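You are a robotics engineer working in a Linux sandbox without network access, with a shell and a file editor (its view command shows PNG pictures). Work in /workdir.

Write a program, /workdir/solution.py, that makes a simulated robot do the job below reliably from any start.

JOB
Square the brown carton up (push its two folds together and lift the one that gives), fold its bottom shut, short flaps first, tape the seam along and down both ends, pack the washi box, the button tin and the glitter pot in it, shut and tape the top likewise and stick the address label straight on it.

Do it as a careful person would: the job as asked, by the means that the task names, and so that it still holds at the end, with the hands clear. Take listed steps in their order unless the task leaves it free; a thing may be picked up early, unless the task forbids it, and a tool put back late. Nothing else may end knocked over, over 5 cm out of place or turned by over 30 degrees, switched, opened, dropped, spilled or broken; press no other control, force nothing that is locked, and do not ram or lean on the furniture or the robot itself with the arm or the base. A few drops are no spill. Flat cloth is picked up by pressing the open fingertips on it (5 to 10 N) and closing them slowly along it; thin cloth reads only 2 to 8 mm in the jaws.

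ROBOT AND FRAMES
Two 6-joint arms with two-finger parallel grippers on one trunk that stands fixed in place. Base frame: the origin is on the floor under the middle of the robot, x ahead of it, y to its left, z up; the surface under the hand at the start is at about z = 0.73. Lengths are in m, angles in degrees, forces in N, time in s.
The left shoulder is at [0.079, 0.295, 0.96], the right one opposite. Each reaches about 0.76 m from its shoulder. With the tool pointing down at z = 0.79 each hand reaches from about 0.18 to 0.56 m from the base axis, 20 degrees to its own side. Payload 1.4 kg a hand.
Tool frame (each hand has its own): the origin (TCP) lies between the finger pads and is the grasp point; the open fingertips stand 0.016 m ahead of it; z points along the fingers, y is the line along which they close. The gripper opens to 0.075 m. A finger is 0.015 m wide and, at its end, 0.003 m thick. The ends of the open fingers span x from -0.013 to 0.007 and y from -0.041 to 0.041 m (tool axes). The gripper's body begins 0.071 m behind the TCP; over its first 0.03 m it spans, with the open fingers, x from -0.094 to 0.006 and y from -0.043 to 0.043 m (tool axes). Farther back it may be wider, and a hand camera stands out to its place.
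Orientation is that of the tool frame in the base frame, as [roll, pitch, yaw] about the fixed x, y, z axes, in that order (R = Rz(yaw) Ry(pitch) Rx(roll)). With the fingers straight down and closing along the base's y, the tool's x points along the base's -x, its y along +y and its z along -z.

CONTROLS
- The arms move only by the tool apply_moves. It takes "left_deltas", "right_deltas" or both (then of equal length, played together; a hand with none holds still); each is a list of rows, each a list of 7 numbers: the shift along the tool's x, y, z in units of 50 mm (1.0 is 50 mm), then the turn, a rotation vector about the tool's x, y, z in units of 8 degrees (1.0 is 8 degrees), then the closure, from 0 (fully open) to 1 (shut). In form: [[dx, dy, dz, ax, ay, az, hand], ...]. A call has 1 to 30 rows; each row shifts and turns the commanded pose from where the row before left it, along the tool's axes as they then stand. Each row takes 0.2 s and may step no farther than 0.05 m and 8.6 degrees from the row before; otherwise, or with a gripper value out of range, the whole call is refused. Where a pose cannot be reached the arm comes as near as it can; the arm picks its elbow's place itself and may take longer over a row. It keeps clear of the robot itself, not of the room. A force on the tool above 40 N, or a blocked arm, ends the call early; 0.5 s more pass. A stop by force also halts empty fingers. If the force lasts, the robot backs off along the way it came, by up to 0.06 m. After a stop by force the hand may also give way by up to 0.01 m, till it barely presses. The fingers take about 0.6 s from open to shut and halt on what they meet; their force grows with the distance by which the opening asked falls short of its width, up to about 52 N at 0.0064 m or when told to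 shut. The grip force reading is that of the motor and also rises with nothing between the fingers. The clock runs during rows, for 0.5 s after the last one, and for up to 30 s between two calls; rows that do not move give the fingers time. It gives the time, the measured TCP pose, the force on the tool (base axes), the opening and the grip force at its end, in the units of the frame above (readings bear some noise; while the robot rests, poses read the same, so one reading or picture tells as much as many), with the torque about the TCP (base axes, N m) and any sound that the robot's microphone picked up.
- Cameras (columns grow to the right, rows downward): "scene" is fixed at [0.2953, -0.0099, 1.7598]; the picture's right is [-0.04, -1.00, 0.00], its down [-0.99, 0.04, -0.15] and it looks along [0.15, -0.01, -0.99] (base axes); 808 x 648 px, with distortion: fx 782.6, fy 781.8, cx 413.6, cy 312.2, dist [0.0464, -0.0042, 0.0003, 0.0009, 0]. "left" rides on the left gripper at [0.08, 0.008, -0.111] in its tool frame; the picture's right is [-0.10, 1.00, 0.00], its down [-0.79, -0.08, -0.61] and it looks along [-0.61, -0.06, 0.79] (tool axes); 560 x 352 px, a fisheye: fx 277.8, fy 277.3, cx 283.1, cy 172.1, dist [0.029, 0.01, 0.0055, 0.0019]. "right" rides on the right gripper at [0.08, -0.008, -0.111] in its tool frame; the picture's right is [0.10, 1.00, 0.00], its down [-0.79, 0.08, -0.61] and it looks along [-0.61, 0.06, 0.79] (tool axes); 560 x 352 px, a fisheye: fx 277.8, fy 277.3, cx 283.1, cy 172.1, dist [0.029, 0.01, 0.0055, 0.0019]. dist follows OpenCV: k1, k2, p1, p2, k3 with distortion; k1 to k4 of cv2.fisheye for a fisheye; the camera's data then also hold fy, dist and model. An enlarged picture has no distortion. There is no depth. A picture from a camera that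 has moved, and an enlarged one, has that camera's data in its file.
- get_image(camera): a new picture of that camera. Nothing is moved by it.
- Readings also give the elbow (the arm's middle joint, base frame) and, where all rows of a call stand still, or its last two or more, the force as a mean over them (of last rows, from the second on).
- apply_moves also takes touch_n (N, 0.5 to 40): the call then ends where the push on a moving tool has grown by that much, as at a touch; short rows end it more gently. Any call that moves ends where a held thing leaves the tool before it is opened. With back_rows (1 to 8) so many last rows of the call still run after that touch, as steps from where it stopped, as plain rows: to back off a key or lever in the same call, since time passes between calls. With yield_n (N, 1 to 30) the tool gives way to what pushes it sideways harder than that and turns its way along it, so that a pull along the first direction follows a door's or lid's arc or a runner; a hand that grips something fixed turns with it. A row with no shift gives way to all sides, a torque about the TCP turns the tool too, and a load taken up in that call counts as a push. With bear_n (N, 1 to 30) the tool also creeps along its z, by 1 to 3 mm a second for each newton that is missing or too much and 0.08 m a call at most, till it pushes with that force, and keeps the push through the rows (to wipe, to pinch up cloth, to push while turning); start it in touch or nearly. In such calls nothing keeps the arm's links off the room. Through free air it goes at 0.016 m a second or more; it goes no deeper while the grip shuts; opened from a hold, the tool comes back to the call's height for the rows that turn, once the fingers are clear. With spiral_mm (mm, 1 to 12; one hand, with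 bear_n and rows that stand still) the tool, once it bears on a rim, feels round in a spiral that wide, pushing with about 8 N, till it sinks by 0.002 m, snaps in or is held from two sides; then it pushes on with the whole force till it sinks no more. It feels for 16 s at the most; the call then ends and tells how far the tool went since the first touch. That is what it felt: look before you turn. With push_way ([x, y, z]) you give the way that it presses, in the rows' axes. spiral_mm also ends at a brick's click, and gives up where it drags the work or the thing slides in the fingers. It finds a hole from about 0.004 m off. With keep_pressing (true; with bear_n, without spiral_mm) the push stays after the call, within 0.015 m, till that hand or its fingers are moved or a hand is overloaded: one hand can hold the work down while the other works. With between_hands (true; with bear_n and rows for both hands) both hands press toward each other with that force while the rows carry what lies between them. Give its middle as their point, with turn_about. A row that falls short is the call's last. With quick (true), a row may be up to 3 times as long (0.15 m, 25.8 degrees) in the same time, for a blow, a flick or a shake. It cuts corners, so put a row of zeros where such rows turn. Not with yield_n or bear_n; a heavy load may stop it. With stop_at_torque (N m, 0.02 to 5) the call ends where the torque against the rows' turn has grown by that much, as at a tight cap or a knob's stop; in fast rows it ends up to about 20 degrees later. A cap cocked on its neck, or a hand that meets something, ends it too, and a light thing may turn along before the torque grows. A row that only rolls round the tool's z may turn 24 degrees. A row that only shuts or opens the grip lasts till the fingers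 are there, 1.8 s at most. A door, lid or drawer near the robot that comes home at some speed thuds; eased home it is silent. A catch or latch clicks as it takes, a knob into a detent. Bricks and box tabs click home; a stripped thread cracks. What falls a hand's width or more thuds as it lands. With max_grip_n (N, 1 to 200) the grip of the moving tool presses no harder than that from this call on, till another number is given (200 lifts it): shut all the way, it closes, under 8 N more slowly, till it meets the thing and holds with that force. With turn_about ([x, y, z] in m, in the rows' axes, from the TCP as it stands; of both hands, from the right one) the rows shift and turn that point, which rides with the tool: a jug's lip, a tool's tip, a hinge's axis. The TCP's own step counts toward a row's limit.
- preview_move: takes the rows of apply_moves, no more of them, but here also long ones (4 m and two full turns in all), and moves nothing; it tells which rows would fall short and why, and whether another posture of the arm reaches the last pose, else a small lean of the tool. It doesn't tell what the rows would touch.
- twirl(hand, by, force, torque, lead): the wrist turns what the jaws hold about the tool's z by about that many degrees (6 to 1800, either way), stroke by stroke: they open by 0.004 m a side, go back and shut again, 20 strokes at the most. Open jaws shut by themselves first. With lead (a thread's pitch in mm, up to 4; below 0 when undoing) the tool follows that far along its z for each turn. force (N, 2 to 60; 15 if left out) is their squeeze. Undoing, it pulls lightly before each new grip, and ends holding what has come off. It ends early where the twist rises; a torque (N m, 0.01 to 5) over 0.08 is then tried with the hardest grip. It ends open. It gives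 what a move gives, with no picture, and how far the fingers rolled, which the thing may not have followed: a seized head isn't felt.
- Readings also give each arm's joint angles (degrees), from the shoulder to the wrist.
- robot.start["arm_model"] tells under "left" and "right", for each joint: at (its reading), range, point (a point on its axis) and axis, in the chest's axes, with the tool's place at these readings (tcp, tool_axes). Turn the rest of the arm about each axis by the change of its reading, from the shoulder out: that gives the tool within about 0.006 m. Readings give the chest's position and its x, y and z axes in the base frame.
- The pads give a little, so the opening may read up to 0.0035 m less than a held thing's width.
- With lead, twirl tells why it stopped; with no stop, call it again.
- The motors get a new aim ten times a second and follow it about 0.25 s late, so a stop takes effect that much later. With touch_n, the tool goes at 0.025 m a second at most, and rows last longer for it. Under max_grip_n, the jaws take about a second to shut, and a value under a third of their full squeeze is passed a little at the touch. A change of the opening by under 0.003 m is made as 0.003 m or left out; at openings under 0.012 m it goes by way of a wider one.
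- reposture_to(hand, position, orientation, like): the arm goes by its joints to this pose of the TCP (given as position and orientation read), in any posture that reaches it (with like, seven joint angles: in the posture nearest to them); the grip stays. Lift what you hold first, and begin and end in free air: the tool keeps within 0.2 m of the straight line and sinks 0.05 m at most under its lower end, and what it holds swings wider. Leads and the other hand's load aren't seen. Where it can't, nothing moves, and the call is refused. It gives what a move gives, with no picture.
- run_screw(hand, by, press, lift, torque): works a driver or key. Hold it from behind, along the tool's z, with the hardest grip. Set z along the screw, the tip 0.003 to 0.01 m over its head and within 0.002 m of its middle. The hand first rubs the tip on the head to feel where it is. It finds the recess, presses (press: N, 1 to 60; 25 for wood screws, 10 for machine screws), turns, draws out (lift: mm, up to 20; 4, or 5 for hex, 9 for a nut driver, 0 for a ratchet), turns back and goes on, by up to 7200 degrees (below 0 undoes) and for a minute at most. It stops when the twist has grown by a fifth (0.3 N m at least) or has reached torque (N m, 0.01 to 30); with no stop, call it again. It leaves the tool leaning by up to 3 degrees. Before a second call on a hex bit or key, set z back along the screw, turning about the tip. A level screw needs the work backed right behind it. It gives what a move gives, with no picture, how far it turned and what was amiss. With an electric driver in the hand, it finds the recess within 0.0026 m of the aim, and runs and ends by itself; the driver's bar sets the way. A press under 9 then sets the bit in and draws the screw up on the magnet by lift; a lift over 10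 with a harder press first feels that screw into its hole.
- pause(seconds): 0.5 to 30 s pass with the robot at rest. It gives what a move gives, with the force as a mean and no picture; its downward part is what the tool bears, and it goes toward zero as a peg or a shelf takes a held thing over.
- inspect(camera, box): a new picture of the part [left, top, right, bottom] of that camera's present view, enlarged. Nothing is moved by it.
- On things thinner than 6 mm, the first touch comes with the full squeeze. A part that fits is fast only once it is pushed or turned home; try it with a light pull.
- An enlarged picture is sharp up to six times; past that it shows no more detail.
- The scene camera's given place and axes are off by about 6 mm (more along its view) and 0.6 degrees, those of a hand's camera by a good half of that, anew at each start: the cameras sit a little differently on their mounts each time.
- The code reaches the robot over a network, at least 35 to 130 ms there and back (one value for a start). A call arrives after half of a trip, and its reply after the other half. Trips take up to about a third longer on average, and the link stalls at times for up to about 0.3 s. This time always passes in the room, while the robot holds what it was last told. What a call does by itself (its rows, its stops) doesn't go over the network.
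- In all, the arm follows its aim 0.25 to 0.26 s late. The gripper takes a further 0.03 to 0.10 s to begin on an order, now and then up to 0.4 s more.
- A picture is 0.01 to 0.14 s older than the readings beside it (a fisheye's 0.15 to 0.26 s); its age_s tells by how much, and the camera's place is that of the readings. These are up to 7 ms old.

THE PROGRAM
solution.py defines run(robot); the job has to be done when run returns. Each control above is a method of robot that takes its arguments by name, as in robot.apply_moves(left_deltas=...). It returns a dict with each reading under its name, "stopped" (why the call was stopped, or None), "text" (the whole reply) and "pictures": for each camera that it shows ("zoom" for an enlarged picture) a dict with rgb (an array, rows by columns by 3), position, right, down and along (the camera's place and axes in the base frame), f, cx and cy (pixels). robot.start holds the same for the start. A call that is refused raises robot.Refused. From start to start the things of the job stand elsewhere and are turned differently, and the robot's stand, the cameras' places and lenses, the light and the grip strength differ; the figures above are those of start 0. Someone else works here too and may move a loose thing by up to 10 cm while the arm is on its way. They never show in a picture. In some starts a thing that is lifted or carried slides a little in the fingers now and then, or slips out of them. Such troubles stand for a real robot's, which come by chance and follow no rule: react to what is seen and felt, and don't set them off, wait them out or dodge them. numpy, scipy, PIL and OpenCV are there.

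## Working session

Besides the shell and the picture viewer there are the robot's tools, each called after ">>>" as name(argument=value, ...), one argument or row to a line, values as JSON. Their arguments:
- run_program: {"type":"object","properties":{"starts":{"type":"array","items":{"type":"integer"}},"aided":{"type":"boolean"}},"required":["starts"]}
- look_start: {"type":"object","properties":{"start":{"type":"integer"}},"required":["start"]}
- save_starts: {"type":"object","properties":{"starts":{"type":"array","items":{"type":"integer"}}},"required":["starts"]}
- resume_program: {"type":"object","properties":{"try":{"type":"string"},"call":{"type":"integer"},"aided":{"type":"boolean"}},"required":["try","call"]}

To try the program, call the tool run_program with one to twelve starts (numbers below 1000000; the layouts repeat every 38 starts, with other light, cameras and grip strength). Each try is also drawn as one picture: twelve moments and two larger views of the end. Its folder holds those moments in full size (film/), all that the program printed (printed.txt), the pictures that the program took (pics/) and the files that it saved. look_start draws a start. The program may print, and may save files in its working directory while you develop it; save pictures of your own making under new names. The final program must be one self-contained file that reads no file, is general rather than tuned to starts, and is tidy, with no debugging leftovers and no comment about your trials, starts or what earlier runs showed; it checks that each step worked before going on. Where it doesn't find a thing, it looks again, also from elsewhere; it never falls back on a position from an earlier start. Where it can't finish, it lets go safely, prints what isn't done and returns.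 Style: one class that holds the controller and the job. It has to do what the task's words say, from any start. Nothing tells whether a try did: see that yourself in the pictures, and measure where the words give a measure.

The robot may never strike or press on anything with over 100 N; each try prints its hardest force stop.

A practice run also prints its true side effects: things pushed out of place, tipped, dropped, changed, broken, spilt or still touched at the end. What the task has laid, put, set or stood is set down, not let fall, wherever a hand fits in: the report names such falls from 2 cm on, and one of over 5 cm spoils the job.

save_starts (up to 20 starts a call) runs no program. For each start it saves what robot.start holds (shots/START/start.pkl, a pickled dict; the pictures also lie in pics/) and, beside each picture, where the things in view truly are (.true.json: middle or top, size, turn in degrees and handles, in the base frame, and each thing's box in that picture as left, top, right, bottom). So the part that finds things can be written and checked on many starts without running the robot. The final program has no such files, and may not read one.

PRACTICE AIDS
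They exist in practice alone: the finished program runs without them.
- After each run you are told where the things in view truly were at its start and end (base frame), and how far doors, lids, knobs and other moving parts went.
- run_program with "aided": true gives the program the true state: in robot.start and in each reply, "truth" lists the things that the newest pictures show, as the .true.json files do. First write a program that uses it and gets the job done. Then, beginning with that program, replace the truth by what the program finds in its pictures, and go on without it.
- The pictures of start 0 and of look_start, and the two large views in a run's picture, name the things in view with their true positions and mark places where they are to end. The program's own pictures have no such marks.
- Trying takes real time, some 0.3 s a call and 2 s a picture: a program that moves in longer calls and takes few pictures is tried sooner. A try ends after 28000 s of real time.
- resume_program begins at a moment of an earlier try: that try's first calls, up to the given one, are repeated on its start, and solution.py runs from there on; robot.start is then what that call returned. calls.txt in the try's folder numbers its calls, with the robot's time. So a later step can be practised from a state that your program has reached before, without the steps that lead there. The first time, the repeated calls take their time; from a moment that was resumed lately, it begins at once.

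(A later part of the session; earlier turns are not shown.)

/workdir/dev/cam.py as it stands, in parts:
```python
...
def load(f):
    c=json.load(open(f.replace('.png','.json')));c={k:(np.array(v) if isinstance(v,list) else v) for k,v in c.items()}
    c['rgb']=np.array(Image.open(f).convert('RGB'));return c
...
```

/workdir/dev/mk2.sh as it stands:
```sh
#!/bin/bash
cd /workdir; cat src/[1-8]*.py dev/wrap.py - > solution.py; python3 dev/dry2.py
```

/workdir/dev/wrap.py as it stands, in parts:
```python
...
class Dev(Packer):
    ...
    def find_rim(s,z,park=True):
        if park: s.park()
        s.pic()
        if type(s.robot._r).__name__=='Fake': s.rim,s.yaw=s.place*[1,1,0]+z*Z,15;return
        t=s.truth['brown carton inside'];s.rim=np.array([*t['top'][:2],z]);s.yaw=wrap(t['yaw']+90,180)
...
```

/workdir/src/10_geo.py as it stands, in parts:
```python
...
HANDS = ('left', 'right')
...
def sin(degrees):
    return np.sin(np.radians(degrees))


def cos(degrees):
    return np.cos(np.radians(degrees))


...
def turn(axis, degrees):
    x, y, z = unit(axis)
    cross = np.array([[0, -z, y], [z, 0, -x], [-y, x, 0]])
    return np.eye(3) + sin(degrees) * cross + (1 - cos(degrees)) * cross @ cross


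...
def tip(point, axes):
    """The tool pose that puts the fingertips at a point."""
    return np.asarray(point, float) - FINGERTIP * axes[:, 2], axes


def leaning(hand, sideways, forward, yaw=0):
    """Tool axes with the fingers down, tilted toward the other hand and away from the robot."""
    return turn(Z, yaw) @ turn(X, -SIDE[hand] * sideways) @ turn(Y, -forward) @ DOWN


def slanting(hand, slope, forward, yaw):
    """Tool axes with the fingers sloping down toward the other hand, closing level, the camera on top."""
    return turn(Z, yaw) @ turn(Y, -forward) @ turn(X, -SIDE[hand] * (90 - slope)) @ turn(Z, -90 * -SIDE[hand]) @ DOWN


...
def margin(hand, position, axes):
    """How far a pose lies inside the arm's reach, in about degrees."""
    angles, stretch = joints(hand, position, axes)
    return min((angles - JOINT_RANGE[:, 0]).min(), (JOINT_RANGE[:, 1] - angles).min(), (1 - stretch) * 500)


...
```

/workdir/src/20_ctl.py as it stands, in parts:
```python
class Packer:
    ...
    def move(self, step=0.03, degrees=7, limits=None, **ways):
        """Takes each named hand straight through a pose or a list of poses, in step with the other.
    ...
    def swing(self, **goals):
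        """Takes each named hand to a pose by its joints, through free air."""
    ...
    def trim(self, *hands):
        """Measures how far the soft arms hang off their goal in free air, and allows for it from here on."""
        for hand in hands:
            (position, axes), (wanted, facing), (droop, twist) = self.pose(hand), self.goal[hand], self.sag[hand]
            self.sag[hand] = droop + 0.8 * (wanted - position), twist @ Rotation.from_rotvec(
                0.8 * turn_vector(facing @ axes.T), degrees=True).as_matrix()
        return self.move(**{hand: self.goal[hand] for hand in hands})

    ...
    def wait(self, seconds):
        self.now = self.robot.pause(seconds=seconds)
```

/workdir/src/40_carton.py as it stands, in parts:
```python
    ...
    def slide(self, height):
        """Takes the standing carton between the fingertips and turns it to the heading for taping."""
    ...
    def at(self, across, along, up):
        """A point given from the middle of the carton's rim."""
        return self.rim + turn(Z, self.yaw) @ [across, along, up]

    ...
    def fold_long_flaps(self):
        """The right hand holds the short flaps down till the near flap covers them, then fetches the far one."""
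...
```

```bash
cd /workdir && cat dev/dry2.py dev/caps.py dev/mont.py dev/lg dev/cam.py; ls runs | tail -20; sed -n '/^def run/,$p' runs/037_start22/solution.py 2>/dev/null | head -80; ls runs/057_start22; nproc; free -g
```

```text
import sys,pickle,os
import numpy as np
from scipy.spatial.transform import Rotation as Rot
os.chdir('/workdir/tmp');sys.path.insert(0,'/workdir')
import solution as S
class Fake:
    Refused=ValueError
    def __init__(s):
        s.start=pickle.load(open('/workdir/shots/22/start.pkl','rb'));s.r=dict(s.start);s.n=0;s.c={h:(np.array(s.r[h+'_position']),Rot.from_euler('xyz',s.r[h+'_orientation'],degrees=True).as_matrix()) for h in('left','right')}
        import json;s.start['truth']=json.load(open('/workdir/shots/22/pics/000_scene.true.json'))['things']
    def set(s,aim):
        for h,(p,R) in aim.items(): s.c[h]=p,R;s.r[h+'_position']=list(p+[0,0,max(0,0.731-p[2]-0.016*R[2,2])]);s.r[h+'_orientation']=list(Rot.from_matrix(R).as_euler('xyz',degrees=True))
    def apply_moves(s,**k):
        s.n+=1;n=0
        for h in('left','right'):
            p,R=s.c[h];worst=9
            for row in k.get(h+'_deltas',[]):
                assert np.linalg.norm(row[:3])<=1 and np.linalg.norm(row[3:6])*8<=8.6,row
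                p=p+R@np.array(row[:3])*0.05;R=R@Rot.from_rotvec(np.array(row[3:6])*8,degrees=True).as_matrix()
                m=S.margin(h,p,R)
                if m<worst: worst=m;w=(p,S.joints(h,p,R))
            if worst<-0.3: print('UNREACHABLE call',s.n,h,round(worst,1),w[0],np.round(w[1][0]),round(w[1][1],3))
            n=max(n,len(k.get(h+'_deltas',[])));s.set({h:(p,R)})
        s.r['stopped']=None;s.r['clock']+=0.6+0.2*n;return dict(s.r)
    def get_image(s,camera): return dict(s.r)
    def pause(s,**k): return dict(s.r)
    def inspect(s,**k): return dict(s.r,pictures={'zoom':None})
e0=S.eased
def eased(h,p,R,piv):
    q,Q=e0(h,p,R,piv);k=np.linalg.norm(S.turn_vector(R.T@Q))
    if k>4: print('eased call',f.n+1,h,round(k),np.round(S.joints(h,p,R)[0]),round(S.joints(h,p,R)[1],3))
    return q,Q
S.eased=eased
for k in('catch_fold','raise_fold'):
    if hasattr(S.Packer,k): setattr(S.Packer,k,(lambda g:lambda *a:g(*a) or True)(getattr(S.Packer,k)))
f=Fake();S.run(f);print('dry ok',f.n,'calls',round(f.r['clock']),'s')
import glob
exec(open('/workdir/src/10_geo.py').read())
np.set_printoptions(precision=3,suppress=True,linewidth=200)
def seg(a,b,r,n=8): return [(a+(b-a)*k/n,r) for k in range(n+1)]
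def hand_pts(p,R,g=1):
    w=0.0375*(1-g);S=[]
    for m in(1,-1):
        t=np.array([0,m*(w+0.002),0.012])
        S+=seg(t,np.array([0,m*(w+0.012),-0.06]),0.008,4)+seg(t,np.array([-0.086,m*(w+0.012),-0.064]),0.008,6)
        S+=seg(np.array([-0.008,m*0.03,-0.085]),np.array([-0.08,m*0.03,-0.085]),0.016,3)
    S+=seg(np.array([-0.044,0,-0.1]),np.array([-0.044,0,-0.166]),0.04,2)+seg(np.array([0,0,-0.125]),np.array([0.07,0,-0.12]),0.008,4)+[(np.array([0.088,0,-0.12]),0.02)]
    return [(p+R@c,r) for c,r in S]
def arm_pts(h,p,R,g=1):
    q=np.radians(joints(h,p,R)[0]);m=1 if h=='right' else -1;A=turn(Z,np.degrees(m*q[0]));S=np.array([0.06,-0.3*m,0.96])
    j2=S+A@[0.02,0,0];el=j2+A@[0.264*np.sin(q[1]),0,0.264*np.cos(q[1])];e=q[1]+q[2]-0.24018
    j4=el+A@[0.25224*np.sin(e),0,0.25224*np.cos(e)];j5=p-0.1664*R[:,2]-0.044*R[:,0]
    return seg(j2,el,0.045)+seg(el,j4,0.042)+seg(j4,j5,0.042,2)+hand_pts(p,R,g)
def grasp_R(beta,rev): return turn(Y,-beta)@(turn(Z,180) if rev else np.eye(3))@DOWN
def gun_tool(roller,s,phi,beta=20,rev=1,ug=0.035,tilt=0):
    u=-cos(phi)*Z-sin(phi)*s;v=-cos(phi)*s+sin(phi)*Z;G=turn(s,tilt)@np.column_stack([u,v,np.cross(u,v)])
    return roller+G@(np.array([ug,0,0])-ROLLER),G@grasp_R(beta,rev)
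def gun_pts(p,R,beta=20,rev=1,ug=0.035):
    G=R@grasp_R(beta,rev).T;o=p-G@[ug,0,0]
    S=seg(np.array([-0.05,0,0]),np.array([0.06,0,0]),0.02,5)+[(np.array([0.126+0.03*np.cos(k),0.027+0.03*np.sin(k),0]),0.03) for k in np.arange(8)*np.pi/4]+seg(np.array([0.17,0,0]),ROLLER,0.024,3)
    return [(o+G@c,r) for c,r in S]
def gap(A,B):
    a=np.array([c for c,r in A]);b=np.array([c for c,r in B])
    return (np.linalg.norm(a[:,None]-b[None],axis=2)-np.array([r for c,r in A])[:,None]-np.array([r for c,r in B])[None]).min()
def lean(h,phi,t,cam,yaw=0):
    C=turn(Z,yaw);n=C@Y*(1 if h=='right' else -1);m=C@turn(Y,phi)@X
    return axes_from(cos(t)*n+sin(t)*m,cam*(sin(t)*n-cos(t)*m))
import sys,glob,os
from PIL import Image, ImageDraw
# usage: mont.py run pattern [cols] [width]
def last(): return sorted(glob.glob('/workdir/runs/*'),key=lambda p:int(os.path.basename(p).split('_')[0]))[-1]
run=sys.argv[1]
run=last() if run=='L' else glob.glob(f'/workdir/runs/{int(run):03d}_*')[0]
fs=[]
for p in sys.argv[2].split(','): fs+=sorted(glob.glob(f'{run}/{p}'))
cols=int(sys.argv[3]) if len(sys.argv)>3 else 2
w=int(sys.argv[4]) if len(sys.argv)>4 else 700
if len(sys.argv)>5: fs=eval('fs['+sys.argv[5]+']')
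ims=[Image.open(f).convert('RGB') for f in fs]
ims=[i.resize((w,int(i.height*w/i.width)),Image.LANCZOS) for i in ims]
rows=[ims[i:i+cols] for i in range(0,len(ims),cols)]
H=sum(max(i.height for i in r) for r in rows)
W=Image.new('RGB',(w*cols,H));y=0;k=0
for r in rows:
    for j,i in enumerate(r):
        W.paste(i,(j*w,y));ImageDraw.Draw(W).text((j*w+3,y+3),os.path.basename(fs[k]),fill=(255,255,0));k+=1
    y+=max(i.height for i in r)
W.save('/workdir/tmp/m.png');print(run,len(fs),W.size)
#!/bin/bash
cd /workdir; d=$(ls -d runs/* | sort -V | tail -1); [ -n "$3" ] && d=$(ls -d runs/$3_*); echo $d; f=$(find $d -name log.txt); sed 's/\[ */[/g; s/  */ /g; s/-999/?/g' $f | cut -c1-${2:-200} | tail -${1:-60}
import json,numpy as np,cv2
from PIL import Image
def load(f):
    c=json.load(open(f.replace('.png','.json')));c={k:(np.array(v) if isinstance(v,list) else v) for k,v in c.items()}
    c['rgb']=np.array(Image.open(f).convert('RGB'));return c
def project(c,P):
    d=np.asarray(P,float)-c['position'];x,y,z=d@c['right'],d@c['down'],d@c['along']
    k=c.get('dist')
    if c.get('model')=='fisheye':
        r=np.hypot(x,y)+1e-12;t=np.arctan2(r,z);s=t*(1+k[0]*t**2+k[1]*t**4+k[2]*t**6+k[3]*t**8)/r;a,b=x*s,y*s
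    else:
        a,b=x/z,y/z
        if k is not None:
            r=a*a+b*b;s=1+k[0]*r+k[1]*r*r+k[4]*r**3
            a,b=a*s+2*k[2]*a*b+k[3]*(r+2*a*a),b*s+k[2]*(r+2*b*b)+2*k[3]*a*b
    return np.stack([c['cx']+c['f']*a,c['cy']+c.get('fy',c['f'])*b],-1)
def ortho(c,o,u,v,ur,vr,res):
    U,V=np.meshgrid(np.arange(ur[0],ur[1],res),np.arange(vr[1],vr[0],-res))
    m=project(c,np.array(o)+U[...,None]*np.array(u)+V[...,None]*np.array(v)).astype(np.float32)
    return cv2.remap(c['rgb'],m[...,0],m[...,1],cv2.INTER_LINEAR)
def grid(im,ur,vr,res,g=0.02):
    im=im.copy()
    for u in np.arange(np.ceil(ur[0]/g)*g,ur[1],g):
        x=int(round((u-ur[0])/res));im[:,x]=im[:,x]//2+[0,120,120];cv2.putText(im,f'{u*1000:.0f}',(x+1,10),0,0.35,(0,0,255))
    for v in np.arange(np.ceil(vr[0]/g)*g+1e-6,vr[1],g):
        y=min(im.shape[0]-1,int(round((vr[1]-v)/res)));im[y]=im[y]//2+[0,120,120];cv2.putText(im,f'{v*1000:.0f}',(0,y-1),0,0.35,(0,0,255))
    return im
038_start22
039_start22
040_start22
041_start22
042_start22
043_start22
044_start22
045_start22
046_start22
047_start22
048_start22
049_start22
050_start22
051_start22
052_start22
053_start22
054_start22
055_start22
056_start22
057_start22
def run(robot):
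    b=begin(robot,36,167);b.watch=[]
    c=np.array([0.472,-0.147,0.911]);yaw=-4;s=rot(Z,yaw)@Y
    G=lambda a,v,phi,x=-0.05,tw=0:biased(b,'right',gun_tool(c+a*s+v*Z+(x-0.012)*X,rot(Z,tw)@s,phi,20,1,0.035))
    def see(a=0.0): b.zoom_at(c+a*s,0.36);gun_log(b,s);b.log('      c',*carton(b))
    b.path(right=[G(0.16,0.05,20,0,20),G(-0.09,0.05,5)])
    b.go(right=G(-0.09,-0.012,5),step=0.01);b.go(right=G(-0.06,-0.012,5),step=0.01)
    b.path(right=[G(-0.06,0.025,5),G(-0.04,0.025,5),G(-0.04,-0.012,5)],step=0.012);b.go(right=G(-0.01,-0.012,5),step=0.01)
    b.path(right=[G(-0.01,0.025,5),G(0.035,0.025,5),G(0.035,-0.012,5)],step=0.012);b.go(right=G(0.06,-0.012,5),step=0.01)
    for p in(-15,-30,-40,-50): b.go(right=G(0.06,-0.005,p),ang=4)
    see()
    b.go(right=G(0.075,0.03,-50),step=0.01);b.go(right=G(0.09,0.06,-40),step=0.01);b.go(right=G(0.13,0.1,20,-0.03,15));see()
    b.go(right=G(-0.05,0.04,50,0,5));b.go(right=G(-0.05,-0.015,50,0,5),step=0.01);b.go(right=G(-0.015,-0.015,50,0,5),step=0.01)
    b.go(right=G(-0.015,-0.02,75,0,10));b.go(right=G(0.02,-0.02,75,0,10),step=0.01);see()
    b.go(right=G(0.02,0.045,75,0,10),step=0.01);b.go(right=G(0.02,0.075,60,0,10),step=0.01);b.go(right=G(0.02,0.11,60,0,15),step=0.01);see()
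calls.txt
film
film.png
log.txt
pics
printed.txt
solution.py
state.pkl
2
               total        used        free      shared  buff/cache   available
Mem:               3           0           3           0           0           3
Swap:              0           0           0
```

View /workdir/start0/pics/000_scene.png

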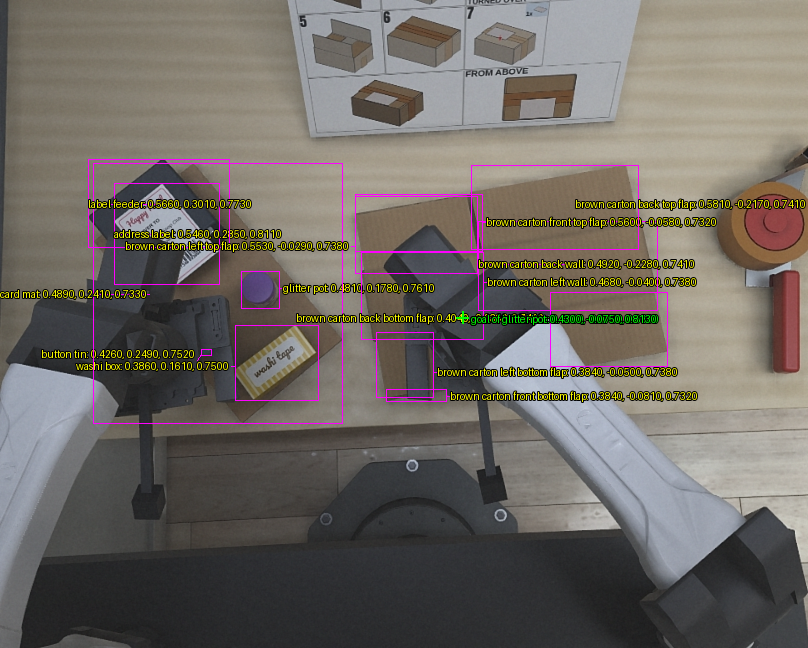

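```bash
cd /workdir && for r in 055 056; do echo == $r; sed -n '/def fold_long_flaps/,/# The tape gun/p' runs/${r}_start22/solution.py;  sed -n '/^def run/,$p' runs/${r}_start22/solution.py; dev/lg 45 150 $r; done
```

```text
== 055
    def fold_long_flaps(self):
        """The right hand holds the short flaps down till the near flap covers them, then fetches the far one."""
        def near(inward, up):
            return tip(self.at(inward - 0.087, 0.06, up), leaning('left', 30, 3, self.yaw))

        def far(inward, up, lean):
            return tip(self.at(0.082 - inward, 0.025, up), leaning('right', 30, lean))

        bar = slanting('right', 48, 8, self.yaw)
        self.swing(left=near(-0.05, 0.13), right=tip(self.at(0.03, 0.052, 0.12), bar))
        self.trim(*HANDS)
        self.move(0.015, left=near(-0.04, 0.075), right=tip(self.at(0.03, 0.052, -0.02), bar))
        self.move(0.008, left=[near(-0.02, 0.058), near(-0.005, 0.05), near(0.015, 0.042), near(0.035, 0.032)])
        self.move(right=tip(self.at(0.04, 0.012, 0.12), bar))
        self.swing(right=far(0, 0.13, 30))
        self.move(right=[far(-0.035, 0.11, 28), far(-0.035, 0.06, 22)])
        self.move(0.012, right=[far(-0.01, 0.06, 22), far(0.02, 0.055, 22), far(0.045, 0.04, 15)])
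        self.move(0.012, left=[near(0.05, 0.025), near(0.058, 0), near(0.058, -0.025)],
                  right=[far(0.055, 0.02, 12), far(0.06, 0, 10), far(0.06, -0.025, 10)])
        self.move(left=near(0.04, 0.085), right=far(0.03, 0.1, 20))

    # The tape gun
def run(robot):
    b=Dev(robot,54,83)
    b.fold_long_flaps();b.pic();b.slide(0.87);b.find_rim(0.911)
runs/055_start22
 84 173 fold_long:sw l [299 -75 1034] e [0 3 -3] [1 0 0] F [6 -4 3] o 0 m 23 
 84 173 fold_long:sw r [464 -89 1024] e [-2 -3 -3] [-1 -1 1] F [0 -2 2] o 0 m 17 
 wall 88 B [78,72,-2,-3] T [0,0,0,1] [0.435,-0.137,0.901] -89.0 90
 85 174 fold_long:tr l [298 -78 1036] e [-1 0 -1] [0 0 0] F [-2 1 -2] o 0 m 23 
 85 174 fold_long:tr r [468 -86 1026] e [2 0 -1] [0 0 -1] F [-5 0 -2] o 0 m 15 
 86 176 fold_long:mo l [308 -78 985] e [-1 0 3] [0 0 0] F [1 0 2] o 0 m 35 
 86 176 fold_long:mo r [468 -84 895] e [2 2 8] [1 1 -1] F [-1 0 6] o 0 m 15 
 wall 88 B [100,116,-2,-2] T [0,0,0,3] [0.438,-0.137,0.901] -89.0 90
 87 179 fold_long:mo l [380 -84 948] e [-4 -6 9] [-2 0 0] F [-6 4 2] o 0 m 35 
 wall 89 B [101,116,42,-2] T [0,0,-1,5] [0.442,-0.141,0.901] -89.0 90
 88 181 fold_long:mo r [484 -126 1026] e [8 0 -1] [0 0 -2] F [-3 2 -1] o 0 m 20 
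 wall 89 B [87,86,42,-2] T [0,0,-1,5] [0.442,-0.141,0.901] -89.0 90
 89 184 fold_long:sw r [515 -112 1031] e [-3 1 -6] [1 2 -1] F [0 0 -2] o 0 m 39 
 90 185 fold_long:mo r [555 -113 966] e [2 0 -1] [0 0 -1] F [-1 -1 1] o 0 m 35 
 91 188 fold_long:mo r [497 -114 955] e [24 -1 8] [0 -6 -2] F [-1 -2 3] o 0 m 39 
 wall 90 B [86,87,44,22] T [0,0,2,0] [0.424,-0.142,0.901] -97.0 90
 92 190 fold_long:mo l [384 -85 909] e [-23 -7 27] [-4 4 -3] F [-11 9 24] o 0 m 43 
 92 190 fold_long:mo r [504 -105 905] e [46 8 23] [4 -10 -3] F [12 -4 16] o 0 m 46 
 wall 92 B [90,90,90,19] T [0,0,6,-3] [0.413,-0.142,0.901] -99.0 90
 93 192 fold_long:mo l [389 -84 994] e [0 -6 2] [-2 -1 -1] F [-1 0 -2] o 0 m 21 
 93 192 fold_long:mo r [490 -111 1004] e [2 2 -3] [0 -1 1] F [1 -1 -1] o 0 m 32 
 wall 92 B [85,88,45,8] T [0,0,1,-1] [0.4,-0.125,0.901] -113.0 90
 94 get_image scene
 95 193 slide:sw l [432 26 992] e [-4 1 -5] [1 1 1] F [6 -2 1] o 0 m 38 
 95 193 slide:sw r [438 -303 992] e [2 -2 -5] [-2 0 -1] F [-6 2 -3] o 0 m 3 
 96 195 slide:mo l [430 7 870] e [-6 2 0] [1 1 -1] F [0 1 2] o 0 m 58 
 96 195 slide:mo r [432 -281 870] e [-4 0 0] [0 1 0] F [0 0 1] o 0 m 34 
 97 196 slide:tr l [437 4 871] e [1 -2 1] [0 -1 0] F [0 1 2] o 0 m 58 
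 97 196 slide:tr r [438 -283 868] e [2 -2 -2] [-1 -1 0] F [-1 1 1] o 0 m 35 
 98 197 slide:mo l [441 -24 866] e [5 8 -4] [2 -2 1] F [-4 10 3] o 0 m 60 
 98 197 slide:mo r [439 -256 860] e [3 -12 -10] [-3 -1 0] F [4 -9 0] o 0 m 41 
 wall 92 B [85,88,45,7] T [0,0,1,0] [0.399,-0.13,0.901] -112.0 90
 99 199 through:mo l [406 -11 864] e [3 1 -6] [1 0 1] F [4 -2 -1] o 0 m 60 
 99 199 through:mo r [482 -292 868] e [5 -3 -2] [-1 -1 -1] F [-6 3 1] o 0 m 29 
 wall 92 B [85,88,45,7] T [0,0,1,0] [0.396,-0.154,0.899] -94.0 88
100 201 slide:mo l [406 3 994] e [9 -5 -3] [-1 -2 1] F [0 0 -2] o 0 m 45 
100 201 slide:mo r [486 -311 994] e [4 -3 -3] [-1 -1 0] F [-4 2 -2] o 0 m 5 
101 203 park:sw l [335 326 1001] e [5 -4 1] [-1 -1 1] F [3 2 1] o 0 m 22 
101 203 park:sw r [330 -496 999] e [0 4 -1] [2 0 -1] F [2 -3 2] o 0 m 11 
102 get_image scene
== 056
    def fold_long_flaps(self):
        """The right hand holds the short flaps down till the near flap covers them, then fetches the far one."""
        def near(inward, up):
            return tip(self.at(inward - 0.087, 0.06, up), leaning('left', 30, 3, self.yaw))

        def far(inward, up, lean):
            return tip(self.at(0.084 - inward, 0.035, up), leaning('right', 30, lean))

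        bar = slanting('right', 48, 8, self.yaw)
        self.swing(left=near(-0.05, 0.13), right=tip(self.at(0.03, 0.052, 0.12), bar))
        self.trim(*HANDS)
        self.move(0.015, left=near(-0.04, 0.075), right=tip(self.at(0.03, 0.052, -0.02), bar))
        self.move(0.008, left=[near(-0.02, 0.058), near(-0.005, 0.05), near(0.015, 0.042), near(0.035, 0.032)])
        self.move(right=tip(self.at(0.04, 0.012, 0.12), bar))
        self.swing(right=far(0, 0.13, 30))
        self.move(right=[far(-0.035, 0.11, 28), far(-0.03, 0.02, 12), far(-0.012, 0.012, 10)])
        self.move(0.01, left=[near(0.048, 0.022), near(0.056, 0.006), (*near(0.058, -0.004), -8 * Z)])
        self.move(0.012, right=[far(-0.025, 0.04, 20), far(-0.015, 0.06, 22), far(0.02, 0.055, 22), far(0.045, 0.037, 15),
                                far(0.055, 0.018, 12), (*far(0.058, -0.004, 10), -8 * Z)])
        self.wait(8)
        self.move(left=(*near(0.04, 0.085), 0 * Z), right=(*far(0.03, 0.1, 20), 0 * Z))

    # The tape gun
def run(robot):
    b=Dev(robot,54,83)
    b.fold_long_flaps();b.pic();b.slide(0.87);b.find_rim(0.911)
runs/056_start22
 84 173 fold_long:sw l [299 -76 1033] e [0 2 -4] [1 0 0] F [6 -4 3] o 0 m 23 
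 84 173 fold_long:sw r [463 -89 1023] e [-3 -3 -4] [-1 -1 1] F [0 -2 2] o 0 m 17 
 wall 88 B [78,72,-2,-3] T [0,0,0,1] [0.435,-0.137,0.901] -89.0 90
 85 174 fold_long:tr l [298 -77 1037] e [-1 1 0] [0 0 0] F [2 -3 1] o 0 m 23 
 85 174 fold_long:tr r [469 -86 1027] e [3 0 0] [0 0 0] F [-5 0 -2] o 0 m 15 
 86 176 fold_long:mo l [308 -78 985] e [-1 0 3] [0 0 1] F [0 0 2] o 0 m 35 
 86 176 fold_long:mo r [468 -85 895] e [2 1 8] [1 1 -1] F [-1 0 5] o 0 m 15 
 wall 88 B [100,116,-2,-2] T [0,0,0,3] [0.437,-0.137,0.901] -89.0 90
 87 179 fold_long:mo l [381 -83 949] e [-3 -5 10] [-2 0 0] F [-6 4 2] o 0 m 35 
 wall 89 B [100,116,42,-2] T [0,0,-1,5] [0.442,-0.141,0.901] -89.0 90
 88 181 fold_long:mo r [484 -126 1028] e [8 0 1] [0 -1 -2] F [-3 2 -1] o 0 m 20 
 wall 89 B [87,86,42,-2] T [0,0,-1,5] [0.442,-0.141,0.901] -89.0 90
 89 184 fold_long:sw r [517 -102 1033] e [-3 1 -4] [1 2 -1] F [-1 0 -3] o 0 m 39 
 90 186 fold_long:mo r [538 -103 915] e [6 0 -4] [-1 0 -1] F [10 0 2] o 0 m 24 
 wall 89 B [87,86,42,5] T [0,0,0,2] [0.438,-0.142,0.901] -91.0 90
 91 188 fold_long:mo l [380 -85 918] e [-27 -7 15] [-3 6 -2] F [-6 0 18] o 0 m 38 
 wall 90 B [88,88,58,10] T [0,0,-6,4] [0.45,-0.141,0.901] -94.0 90
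 92 191 fold_long:mo r [479 -103 906] e [17 0 3] [0 -4 -1] F [0 -3 13] o 0 m 42 
 wall 90 B [90,90,59,90] T [0,0,-9,4] [0.453,-0.141,0.901] -94.0 90
 93 pause 8
 94 201 fold_long:mo l [395 -81 994] e [6 -3 2] [-1 -1 0] F [-2 3 -2] o 0 m 21 
 94 201 fold_long:mo r [494 -102 1003] e [4 1 -4] [0 -1 1] F [0 -1 -1] o 0 m 32 
 wall 89 B [87,88,33,52] T [0,0,-1,1] [0.46,-0.137,0.901] -101.0 90
 95 get_image scene
 96 203 slide:sw l [434 27 993] e [-2 1 -4] [1 1 1] F [6 -2 2] o 0 m 38 
 96 203 slide:sw r [439 -305 992] e [3 -4 -5] [-2 0 -1] F [-6 3 -2] o 0 m 3 
 97 205 slide:mo l [430 8 871] e [-6 3 1] [0 1 -1] F [0 1 1] o 0 m 58 
 97 205 slide:mo r [432 -283 869] e [-4 -1 -1] [-1 1 0] F [-1 -1 2] o 0 m 34 
 98 206 slide:tr l [437 5 870] e [1 -1 0] [0 0 0] F [-4 2 0] o 0 m 58 
 98 206 slide:tr r [438 -282 868] e [2 -1 -2] [0 0 0] F [-4 0 1] o 0 m 35 
 99 207 slide:mo l [440 -28 866] e [4 5 -4] [1 -1 0] F [-6 9 2] o 0 m 60 
 99 207 slide:mo r [440 -251 863] e [4 -8 -7] [-2 -1 0] F [4 -8 1] o 0 m 41 
 wall 91 B [88,87,32,52] T [0,0,-1,1] [0.466,-0.143,0.901] -98.0 90
100 209 through:mo l [407 -11 864] e [4 0 -6] [1 0 1] F [5 -2 -1] o 0 m 60 
100 209 through:mo r [483 -289 867] e [6 0 -3] [0 -1 -1] F [-6 3 -1] o 0 m 29 
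 wall 91 B [88,87,32,52] T [0,0,0,1] [0.47,-0.146,0.901] -82.0 90
101 211 slide:mo l [408 2 993] e [11 -5 -4] [0 -2 1] F [0 -1 -2] o 0 m 45 
101 211 slide:mo r [489 -311 991] e [7 -3 -6] [0 -1 0] F [-2 1 -1] o 0 m 5 
102 213 park:sw l [332 328 1000] e [2 -2 0] [-1 -1 0] F [-3 0 -2] o 0 m 22 
102 213 park:sw r [331 -499 997] e [1 1 -3] [1 0 -1] F [3 -4 2] o 0 m 11 
103 get_image scene
```

```bash
cd /workdir && python3 - <<'E'
import re
s=open('src/40_carton.py').read()
i=s.index('    def fold_long_flaps')
s=s[:i]+'''    def fold_long_flaps(self):
        """The right hand holds the short flaps down till the near flap covers them, then fetches the far one."""
        def near(angle, radius=0.06, force=0):
            return (*tip(self.at(radius * sin(angle) - 0.085, 0.06, radius * cos(angle)), leaning('left', 30, 3, self.yaw)),
                    force * turn(Z, self.yaw) @ [cos(angle), 0, -sin(angle)])

        def far(angle, radius=0.06, force=0):
            axes = leaning('right', 30, np.interp(angle, [20, 90], [24, 10]))
            return (*tip(self.at(0.085 - radius * sin(angle), 0.03, radius * cos(angle)), axes),
                    force * turn(Z, self.yaw) @ [-cos(angle), 0, -sin(angle)])

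        bar = slanting('right', 48, 8, self.yaw)
        self.swing(left=near(-21, 0.14), right=tip(self.at(0.036, 0.052, 0.12), bar))
        self.trim(*HANDS)
        self.move(0.015, left=near(-28, 0.085), right=tip(self.at(0.036, 0.052, -0.02), bar))
        self.move(0.008, left=[near(-20), near(-5, 0.051), near(20, 0.047), near(42, 0.057, 2), near(55, force=4), near(66, force=5)])
        self.move(right=tip(self.at(0.045, 0.012, 0.12), bar))
        self.move(0.008, left=[near(78, force=7), near(92, force=9)])
        self.swing(right=far(0, 0.13))
        self.move(right=[far(-18, 0.12), far(-32, 0.07)])
        self.move(0.012, right=[far(-10), far(10, force=1), far(30, force=2), far(50, force=3), far(70, force=5), far(92, force=8)])
        self.wait(10)
        self.move(left=near(25, 0.1), right=far(20, 0.11))
'''
open('src/40_carton.py','w').write(s)
E
dev/mk2.sh <<'E'
def run(robot):
    b=Dev(robot,54,83)
    b.fold_long_flaps();b.find_rim(0.911);b.slide(0.87);b.find_rim(0.911)
E
```

```text
dry ok 18 calls 38 s
```

>>> resume_program(
  try="054_start22",
  call=83,
  aided=true,
)

```text
start 22: the program ran to its end; ended at 221 s after 21 calls; force stops 0; side effects: none; picture: runs/058_start22/film.png
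truly, at the start (base frame, m): brown carton middle [0.484, -0.094, 0.732], turned -91.0 degrees; washi box middle [0.57, 0.227, 0.75], turned -108.0 degrees; brown carton inside top [0.442, -0.094, 0.813], turned -91.0 degrees; button tin middle [0.664, 0.248, 0.752], turned -95.0 degrees; glitter pot middle [0.641, 0.162, 0.761], turned -105.0 degrees; address label middle [0.765, 0.175, 0.811], turned -105.0 degrees; brown carton left bottom flap middle [0.4, -0.063, 0.738], turned to 0.0 degrees (shut 90.0, open 0.0); brown carton front bottom flap middle [0.395, -0.093, 0.732], turned to 0.0 degrees (shut 90.0, open 0.0); brown carton back bottom flap middle [0.393, -0.253, 0.741], turned to 0.0 degrees (shut 90.0, open 0.0); brown carton left wall middle [0.485, -0.064, 0.738], turned to 2.0 degrees (shut 90.0, open 0.0); brown carton back wall middle [0.482, -0.254, 0.741], turned to 178.0 degrees (shut 90.0, open 0.0); brown carton left top flap middle [0.57, -0.065, 0.738], turned to 0.0 degrees (shut 90.0, open 0.0); brown carton front top flap middle [0.573, -0.095, 0.732], turned to 0.0 degrees (shut 90.0, open 0.0); brown carton back top flap middle [0.571, -0.255, 0.741], turned to 0.0 degrees (shut 90.0, open 0.0)
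truly, at the end (base frame, m): brown carton middle [0.364, -0.166, 0.859], turned -75.0 degrees; washi box middle [0.57, 0.227, 0.75], turned -108.0 degrees; brown carton inside top [0.443, -0.146, 0.901], turned -75.0 degrees; button tin middle [0.664, 0.248, 0.752], turned -95.0 degrees; glitter pot middle [0.641, 0.162, 0.761], turned -105.0 degrees; address label middle [0.765, 0.175, 0.811], turned -105.0 degrees; red tape gun middle [0.469, -0.6, 0.759], turned 22.0 degrees; brown carton right wall middle [0.472, -0.257, 0.859], turned to 87.9 degrees (shut 90.0, open 0.0); brown carton right bottom flap middle [0.463, -0.219, 0.915], turned to 73.1 degrees (shut 90.0, open 0.0); brown carton front bottom flap middle [0.374, -0.164, 0.946], turned to 15.4 degrees (shut 90.0, open 0.0); brown carton right top flap middle [0.472, -0.257, 0.774], turned to 0.0 degrees (shut 90.0, open 0.0); brown carton left wall middle [0.416, -0.04, 0.859], turned to 87.9 degrees (shut 90.0, open 0.0); brown carton front top flap middle [0.364, -0.166, 0.77], turned to 0.7 degrees (shut 90.0, open 0.0); brown carton back bottom flap middle [0.525, -0.131, 0.948], turned to -1.5 degrees (shut 90.0, open 0.0); brown carton left bottom flap middle [0.425, -0.08, 0.905], turned to 87.6 degrees (shut 90.0, open 0.0); brown carton back wall middle [0.524, -0.131, 0.859], turned to 92.1 degrees (shut 90.0, open 0.0)
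truly, parts that move: brown carton left bottom flap turns from 90 (shut) to 0 (open) degrees: 0 at the start, 0 to 100.7 on the way, 87.6 at the end; brown carton front bottom flap turns from 90 (shut) to 0 (open) degrees: 0 at the start, -1.5 to 45.3 on the way, 15.4 at the end; brown carton back bottom flap turns from 90 (shut) to 0 (open) degrees: 0 at the start, -2.9 to 0 on the way, -1.5 at the end; brown carton left wall turns from 90 (shut) to 0 (open) degrees: 2 at the start, 2 to 92.3 on the way, 87.9 at the end; brown carton back wall turns from 90 (shut) to 0 (open) degrees: 178 at the start, 87.7 to 178 on the way, 92.1 at the end; brown carton left top flap turns from 90 (shut) to 0 (open) degrees: 0 at the start, 0 to 0 on the way, -0 at the end; brown carton front top flap turns from 90 (shut) to 0 (open) degrees: 0 at the start, -8.2 to 0.8 on the way, 0.7 at the end; brown carton back top flap turns from 90 (shut) to 0 (open) degrees: 0 at the start, 0 to 9.9 on the way, 1.2 at the end
```

```bash
cd /workdir && dev/lg 50 140
```

```text
runs/058_start22
 84 173 fold_long:sw l [301 -76 1034] e [0 2 -4] [1 0 0] F [6 -4 3] o 0 m 22 
 84 173 fold_long:sw r [470 -89 1023] e [-2 -3 -4] [-1 -1 1] F [0 -2 2] o 0 m 17 
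 wall 88 B [78,72,-2,-3] T [0,0,0,1] [0.435,-0.137,0.901] -89.0 90
 85 174 fold_long:tr l [301 -78 1037] e [0 0 0] [0 0 0] F [-1 0 -3] o 0 m 23 
 85 174 fold_long:tr r [473 -86 1026] e [1 0 -1] [0 0 -1] F [-6 -1 -2] o 0 m 15 
 86 176 fold_long:mo l [310 -77 985] e [-1 1 3] [0 0 0] F [-1 0 1] o 0 m 35 
 86 176 fold_long:mo r [474 -84 896] e [2 2 9] [1 0 -1] F [-2 0 7] o 0 m 15 
 wall 88 B [99,115,-2,-2] T [0,0,0,3] [0.438,-0.137,0.901] -89.0 90
 87 180 fold_long:mo l [400 -83 943] e [-6 -5 11] [-2 1 0] F [-7 4 11] o 0 m 33 
 wall 92 B [101,116,45,-2] T [0,0,0,6] [0.452,-0.146,0.901] -93.0 90
 88 182 fold_long:mo r [488 -126 1026] e [7 0 -1] [0 0 -2] F [-3 1 -2] o 0 m 20 
 wall 91 B [80,87,23,-2] T [0,0,-1,2] [0.478,-0.166,0.901] -110.0 90
 89 184 fold_long:mo l [427 -88 920] e [16 -10 15] [-3 -5 -1] F [-3 3 19] o 0 m 36 
 wall 92 B [81,88,29,-2] T [0,0,-8,10] [0.489,-0.171,0.9] -110.0 90
 90 187 fold_long:sw r [517 -105 1036] e [-4 3 -1] [1 1 -1] F [-7 -2 -3] o 0 m 27 
 wall 90 B [81,83,19,-2] T [0,0,-1,1] [0.492,-0.185,0.901] -114.0 90
 91 188 fold_long:mo r [551 -110 959] e [-8 -2 -7] [0 2 0] F [7 2 1] o 0 m 39 
 92 192 fold_long:mo r [463 -114 897] e [2 -6 -8] [-2 0 -1] F [-2 0 1] o 0 m 41 
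 wall 88 B [98,74,16,-2] T [0,0,1,1] [0.476,-0.184,0.901] -117.0 90
 93 pause 10
 94 204 fold_long:mo l [399 -81 1002] e [6 -3 5] [-1 -2 0] F [-6 5 -3] o 0 m 18 
 94 204 fold_long:mo r [484 -107 1007] e [1 1 -3] [0 -1 1] F [1 0 -2] o 0 m 39 
 wall 88 B [88,73,15,-2] T [0,0,1,1] [0.476,-0.184,0.901] -117.0 90
 95 206 park:sw l [327 326 999] e [-3 -4 -1] [-1 1 1] F [2 0 2] o 0 m 22 
 95 206 park:sw r [332 -501 998] e [2 -1 -2] [0 0 -1] F [3 -4 2] o 0 m 11 
 96 get_image scene
 97 209 slide:sw l [550 -35 1000] e [0 4 -1] [1 -1 0] F [-6 2 -2] o 0 m 4 
 97 209 slide:sw r [401 -333 998] e [-1 -3 -3] [-1 0 1] F [-4 2 -2] o 0 m 3 
 98 211 slide:mo l [537 -55 873] e [-4 2 3] [0 1 0] F [-10 4 -1] o 0 m 12 
 98 211 slide:mo r [406 -312 871] e [-5 0 1] [0 0 0] F [0 0 1] o 0 m 30 
 99 212 slide:tr l [541 -56 872] e [0 0 2] [0 0 0] F [0 0 2] o 0 m 12 
 99 212 slide:tr r [412 -313 868] e [1 -1 -2] [0 0 0] F [-5 2 0] o 0 m 31 
100 213 slide:mo l [529 -83 861] e [5 7 -9] [2 -1 0] F [1 3 0] o 0 m 14 
100 213 slide:mo r [425 -284 864] e [-3 -6 -6] [-2 1 0] F [0 -5 0] o 0 m 36 
 wall 88 B [88,73,15,-2] T [0,0,1,1] [0.48,-0.18,0.901] -118.0 90
101 217 through:mo l [406 -11 865] e [3 0 -5] [1 0 1] F [4 -3 -1] o 0 m 60 
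101 217 through:mo r [482 -290 869] e [5 -2 -1] [-1 -1 -1] F [-6 2 -1] o 0 m 29 
 wall 88 B [88,73,15,-2] T [0,0,1,1] [0.443,-0.146,0.901] -75.0 90
102 219 slide:mo l [405 3 999] e [7 -4 -2] [0 -2 1] F [-1 -1 -2] o 0 m 44 
102 219 slide:mo r [488 -310 997] e [6 -2 -4] [-1 -1 -1] F [-4 2 -1] o 0 m 3 
103 221 park:sw l [335 328 1004] e [5 -2 4] [-1 -1 1] F [3 1 2] o 0 m 22 
103 221 park:sw r [330 -494 999] e [0 6 -1] [1 0 -1] F [3 -3 2] o 0 m 11 
104 get_image scene
```

```bash
cd /workdir && cat > tmp/t.py <<'E'
exec(open('/workdir/src/10_geo.py').read())
for place,yaw in (((0.44,-0.15),0),((0.40,-0.15),0),((0.467,-0.235),0),((0.467,-0.235),15),((0.40,-0.235),15),((0.467,-0.15),15)):
  for z in (0.907,0.827):
    at=lambda a,b,c:np.array([*place,z])+turn(Z,yaw)@[a,b,c]
    out=[]
    for side,l0,l1 in((30,24,10),(40,24,10),(35,30,20)):
      out.append([round(margin('left',*tip(at(0.085-r*sin(a),0.07,r*cos(a)),leaning('left',side,np.interp(a,[20,90],[l0,l1]))))) for a,r in((0,.13),(-18,.12),(-32,.07),(10,.06),(50,.06),(92,.06))])
    print(place,yaw,z,out,[round(margin('right',*tip(at(-0.03,0.052,u),slanting('right',50,8,yaw)))) for u in(0.12,-0.02)])
E
python3 tmp/t.py; cat dev/lay.py; python3 dev/lay.py | head -45
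```

```text
(0.44, -0.15) 0 0.907 [[-25, -43, -18, 17, 32, 30], [4, -16, 8, 45, 56, 54], [9, -9, 15, 50, 59, 62]] [17, 17]
(0.44, -0.15) 0 0.827 [[13, -9, 9, 47, 57, 52], [41, 17, 33, 71, 68, 62], [47, 25, 42, 71, 70, 71]] [17, 17]
(0.4, -0.15) 0 0.907 [[2, -15, 11, 45, 46, 46], [32, 14, 39, 61, 61, 60], [35, 19, 45, 61, 64, 67]] [16, 16]
(0.4, -0.15) 0 0.827 [[42, 22, 41, 63, 63, 61], [61, 49, 66, 69, 69, 63], [62, 55, 71, 69, 68, 69]] [16, 16]
(0.467, -0.235) 0 0.907 [[-84, -102, -80, -46, -33, -34], [-53, -73, -52, -17, -2, -5], [-51, -69, -47, -14, 6, 12]] [15, 35]
(0.467, -0.235) 0 0.827 [[-50, -71, -56, -20, -8, -15], [-21, -44, -29, 7, 20, 12], [-18, -39, -24, 11, 29, 30]] [32, 35]
(0.467, -0.235) 15 0.907 [[-60, -72, -49, -23, -15, -18], [-29, -43, -21, 7, 16, 12], [-27, -38, -16, 10, 23, 28]] [-3, 26]
(0.467, -0.235) 15 0.827 [[-25, -39, -23, 4, 10, 1], [5, -12, 3, 32, 39, 29], [8, -7, 9, 36, 48, 47]] [14, 40]
(0.4, -0.235) 15 0.907 [[-18, -27, -2, 21, 28, 27], [15, 4, 29, 53, 59, 59], [14, 6, 31, 53, 60, 62]] [2, 32]
(0.4, -0.235) 15 0.827 [[20, 8, 27, 51, 56, 49], [52, 38, 55, 63, 62, 64], [53, 41, 59, 63, 61, 62]] [20, 49]
(0.467, -0.15) 15 0.907 [[-21, -35, -10, 20, 30, 26], [7, -9, 15, 47, 55, 52], [13, -1, 24, 54, 59, 61]] [9, 38]
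(0.467, -0.15) 15 0.827 [[18, 0, 18, 50, 56, 48], [44, 25, 41, 70, 67, 61], [51, 34, 51, 72, 71, 72]] [26, 39]
import json,glob,numpy as np,cv2,pickle,sys
sys.path.insert(0,'/workdir/dev')
from cam import *
ims=[]
for s in range(38):
    c=load(f'/workdir/shots/{s}/pics/000_scene.png')
    T={}
    for k in('scene','left','right'):
        for t in json.load(open(f'/workdir/shots/{s}/pics/000_{k}.true.json'))['things']: T[t['name']]=t
    res=0.005
    im=ortho(c,[0,0,0.745],[0,-1,0],[1,0,0],(-0.45,0.8),(0.15,0.85),res)
    im=np.clip(im*(140/np.median(im[im.sum(2)>0])),0,255).astype(np.uint8)
    px=lambda p:(int((-p[1]+0.45)/res),int((0.85-p[0])/res))
    def rect(c,yaw,u,v,col):
        a=np.radians(yaw);e=np.array([np.cos(a),np.sin(a)]);f=np.array([-e[1],e[0]])
        cv2.polylines(im,[np.array([px(np.array(c[:2])+e*i+f*j) for i,j in((u[0],v[0]),(u[1],v[0]),(u[1],v[1]),(u[0],v[1]))])],True,col)
    for n,t in T.items():
        if n=='brown carton': rect(t['centre'],t['yaw'],(-0.11,0.27),(-0.128,0.128),(0,255,0))
        elif n in('washi box','button tin','glitter pot','label feeder','red tape gun'): rect(t['centre'],t['yaw'],(-t['size'][0]/2,t['size'][0]/2),(-t['size'][1]/2,t['size'][1]/2),(0,0,255))
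    cv2.putText(im,str(s),(2,12),0,0.45,(255,255,0));ims.append(im)
ims+=[ims[0]*0]*4
Image.fromarray(np.vstack([np.hstack(ims[i:i+6]) for i in range(0,42,6)])).save('/workdir/tmp/m.png')
```

```bash
cd /workdir && python3 dev/lay.py; cat > tmp/t.py <<'E'
import json,numpy as np
for s in range(38):
    T={}
    for k in('scene','left','right'):
        for t in json.load(open(f'/workdir/shots/{s}/pics/000_{k}.true.json'))['things']: T[t['name']]=t
    f=lambda n,y=True:(' '.join(f'{v*100:3.0f}' for v in T[n]['centre'][:2])+(f" {T[n]['yaw']:4.0f}" if y else '')) if n in T else '      ?     '[:12 if y else 7]
    print(f'{s:2d} c',f('brown carton'),'|w',f('washi box'),'|t',f('button tin',0),'|p',f('glitter pot',0),'|f',f('label feeder'),'|l',f('address label'),'|g',f('red tape gun'))
E
python3 tmp/t.py
```

```text
 0 c  47  -7  -83 |w  39  16  -55 |t  43  25 |p  48  18 |f  57  30  -52 |l  55  28  -52 |g       ?     
 1 c  34 -10  -87 |w  51  15   65 |t  41  14 |p  44  23 |f  30  24   68 |l  32  23   68 |g       ?     
 2 c  50 -18  -79 |w  45   9  -80 |t  52  16 |p  54   7 |f  67  14  -77 |l  65  14  -77 |g       ?     
 3 c  48 -20  -78 |w  68  24  132 |t  65  14 |p  59  21 |f  52   7  135 |l  54   9  135 |g       ?     
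 4 c  49 -23  -67 |w  67   5   78 |t  58   2 |p  60  10 |f  45   8   81 |l  47   8   81 |g       ?     
 5 c  42 -16 -106 |w  31   7  -56 |t  35  16 |p  41   8 |f  49  21  -53 |l  47  19  -53 |g       ?     
 6 c       ?      |w  49   7    1 |t  44  15 |p  53  16 |f  47  30    4 |l  48  27    4 |g       ?     
 7 c  50 -20  -92 |w  45  -1  -28 |t  45   9 |p  53   5 |f  55  20  -25 |l  54  17  -25 |g       ?     
 8 c  48  -8  -68 |w  40  23 -104 |t  49  25 |p  47  17 |f  62  18 -101 |l  60  19 -101 |g       ?     
 9 c  48 -17  -89 |w  44  18 -113 |t  54  20 |p  50  11 |f  66  11 -110 |l  63  12 -110 |g       ?     
10 c       ?      |w  59  15    2 |t  54  23 |p  63  24 |f  57  38    5 |l  57  35    5 |g       ?     
11 c  44  -9  -73 |w  50  12   35 |t  42  16 |p  49  21 |f  36  30   38 |l  38  28   38 |g       ?     
12 c       ?      |w  48  25 -173 |t  54  18 |p  45  16 |f  52   3 -170 |l  51   5 -170 |g       ?     
13 c  43 -20  -97 |w  44   7  -70 |t  50  15 |p  54   7 |f       ?      |l  63  15  -67 |g       ?     
14 c  56 -14 -121 |w  44  10  -79 |t  51  16 |p  53   7 |f       ?      |l  64  14  -76 |g       ?     
15 c  43 -14  -90 |w  46  10  -81 |t  54  16 |p  55   8 |f       ?      |l  66  14  -78 |g       ?     
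16 c  38 -13  -91 |w  35  21 -100 |t  44  24 |p  43  15 |f  57  18  -97 |l  55  18  -97 |g       ?     
17 c  41 -11  -88 |w  32  13  -73 |t  38  20 |p  41  11 |f  53  20  -70 |l  50  20  -70 |g       ?     
18 c  52 -13  -99 |w  48  31 -162 |t  55  25 |p  47  22 |f  56  10 -159 |l  55  12 -159 |g       ?     
19 c  53 -20  -90 |w  45  26 -157 |t  53  20 |p  45  16 |f  55   6 -154 |l  54   8 -154 |g       ?     
20 c  41 -20  -73 |w  44  30 -173 |t  49  23 |p  41  21 |f  48   8 -170 |l  47  11 -170 |g       ?     
21 c  38 -20  -71 |w  51  15  110 |t  45   7 |p  42  16 |f  30   6  113 |l  33   7  113 |g       ?     
22 c  48  -9  -91 |w  57  23 -108 |t  66  25 |p  64  16 |f       ?      |l  76  18 -105 |g       ?     
23 c  48 -20  -90 |w  74  17  117 |t  69   9 |p  65  17 |f  55   6  120 |l  57   7  120 |g       ?     
24 c  40 -18  -92 |w  67   5   57 |t  58   6 |p  62  14 |f  48  17   60 |l  50  16   60 |g       ?     
25 c       ?      |w  42  29 -134 |t  51  27 |p  45  20 |f  59  14 -131 |l  57  16 -131 |g       ?     
26 c  46  -5  -92 |w  59  40  169 |t  62  32 |p  53  33 |f  56  18  172 |l  56  20  172 |g       ?     
27 c       ?      |w  71  14  107 |t  65   7 |p  62  15 |f  50   6  110 |l  52   7  110 |g       ?     
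28 c  47 -14  -67 |w  66  10   71 |t  56   8 |p  59  17 |f  44  16   74 |l  46  16   74 |g       ?     
29 c  42 -15  -57 |w  42  31 -168 |t  48  24 |p  40  22 |f  48   9 -165 |l  47  12 -165 |g       ?     
30 c       ?      |w  62  29  108 |t  56  22 |p  53  30 |f  41  21  111 |l  44  22  111 |g       ?     
31 c       ?      |w  49  27 -178 |t  54  19 |p  45  18 |f  51   4 -175 |l  51   6 -175 |g       ?     
32 c  43 -14  -90 |w  52  32 -168 |t  59  25 |p  50  22 |f  58  10 -165 |l  58  12 -165 |g       ?     
33 c  48  -9  -76 |w  67  28  117 |t  62  20 |p  58  27 |f  48  16  120 |l  50  18  120 |g       ?     
34 c  46 -24  -88 |w  62  15   87 |t  53  10 |p  53  19 |f  39  15   90 |l  41  15   90 |g       ?     
35 c  43 -11  -63 |w  67  21   91 |t  59  16 |p  58  25 |f  44  19   94 |l  47  19   94 |g       ?     
36 c  43  -4  -89 |w  34  21  -95 |t  43  25 |p  42  16 |f  57  20  -92 |l  54  20  -92 |g       ?     
37 c  39  -4 -112 |w  45  18  -15 |t  43  27 |p  51  25 |f  50  40  -12 |l  49  37  -12 |g       ?     
```

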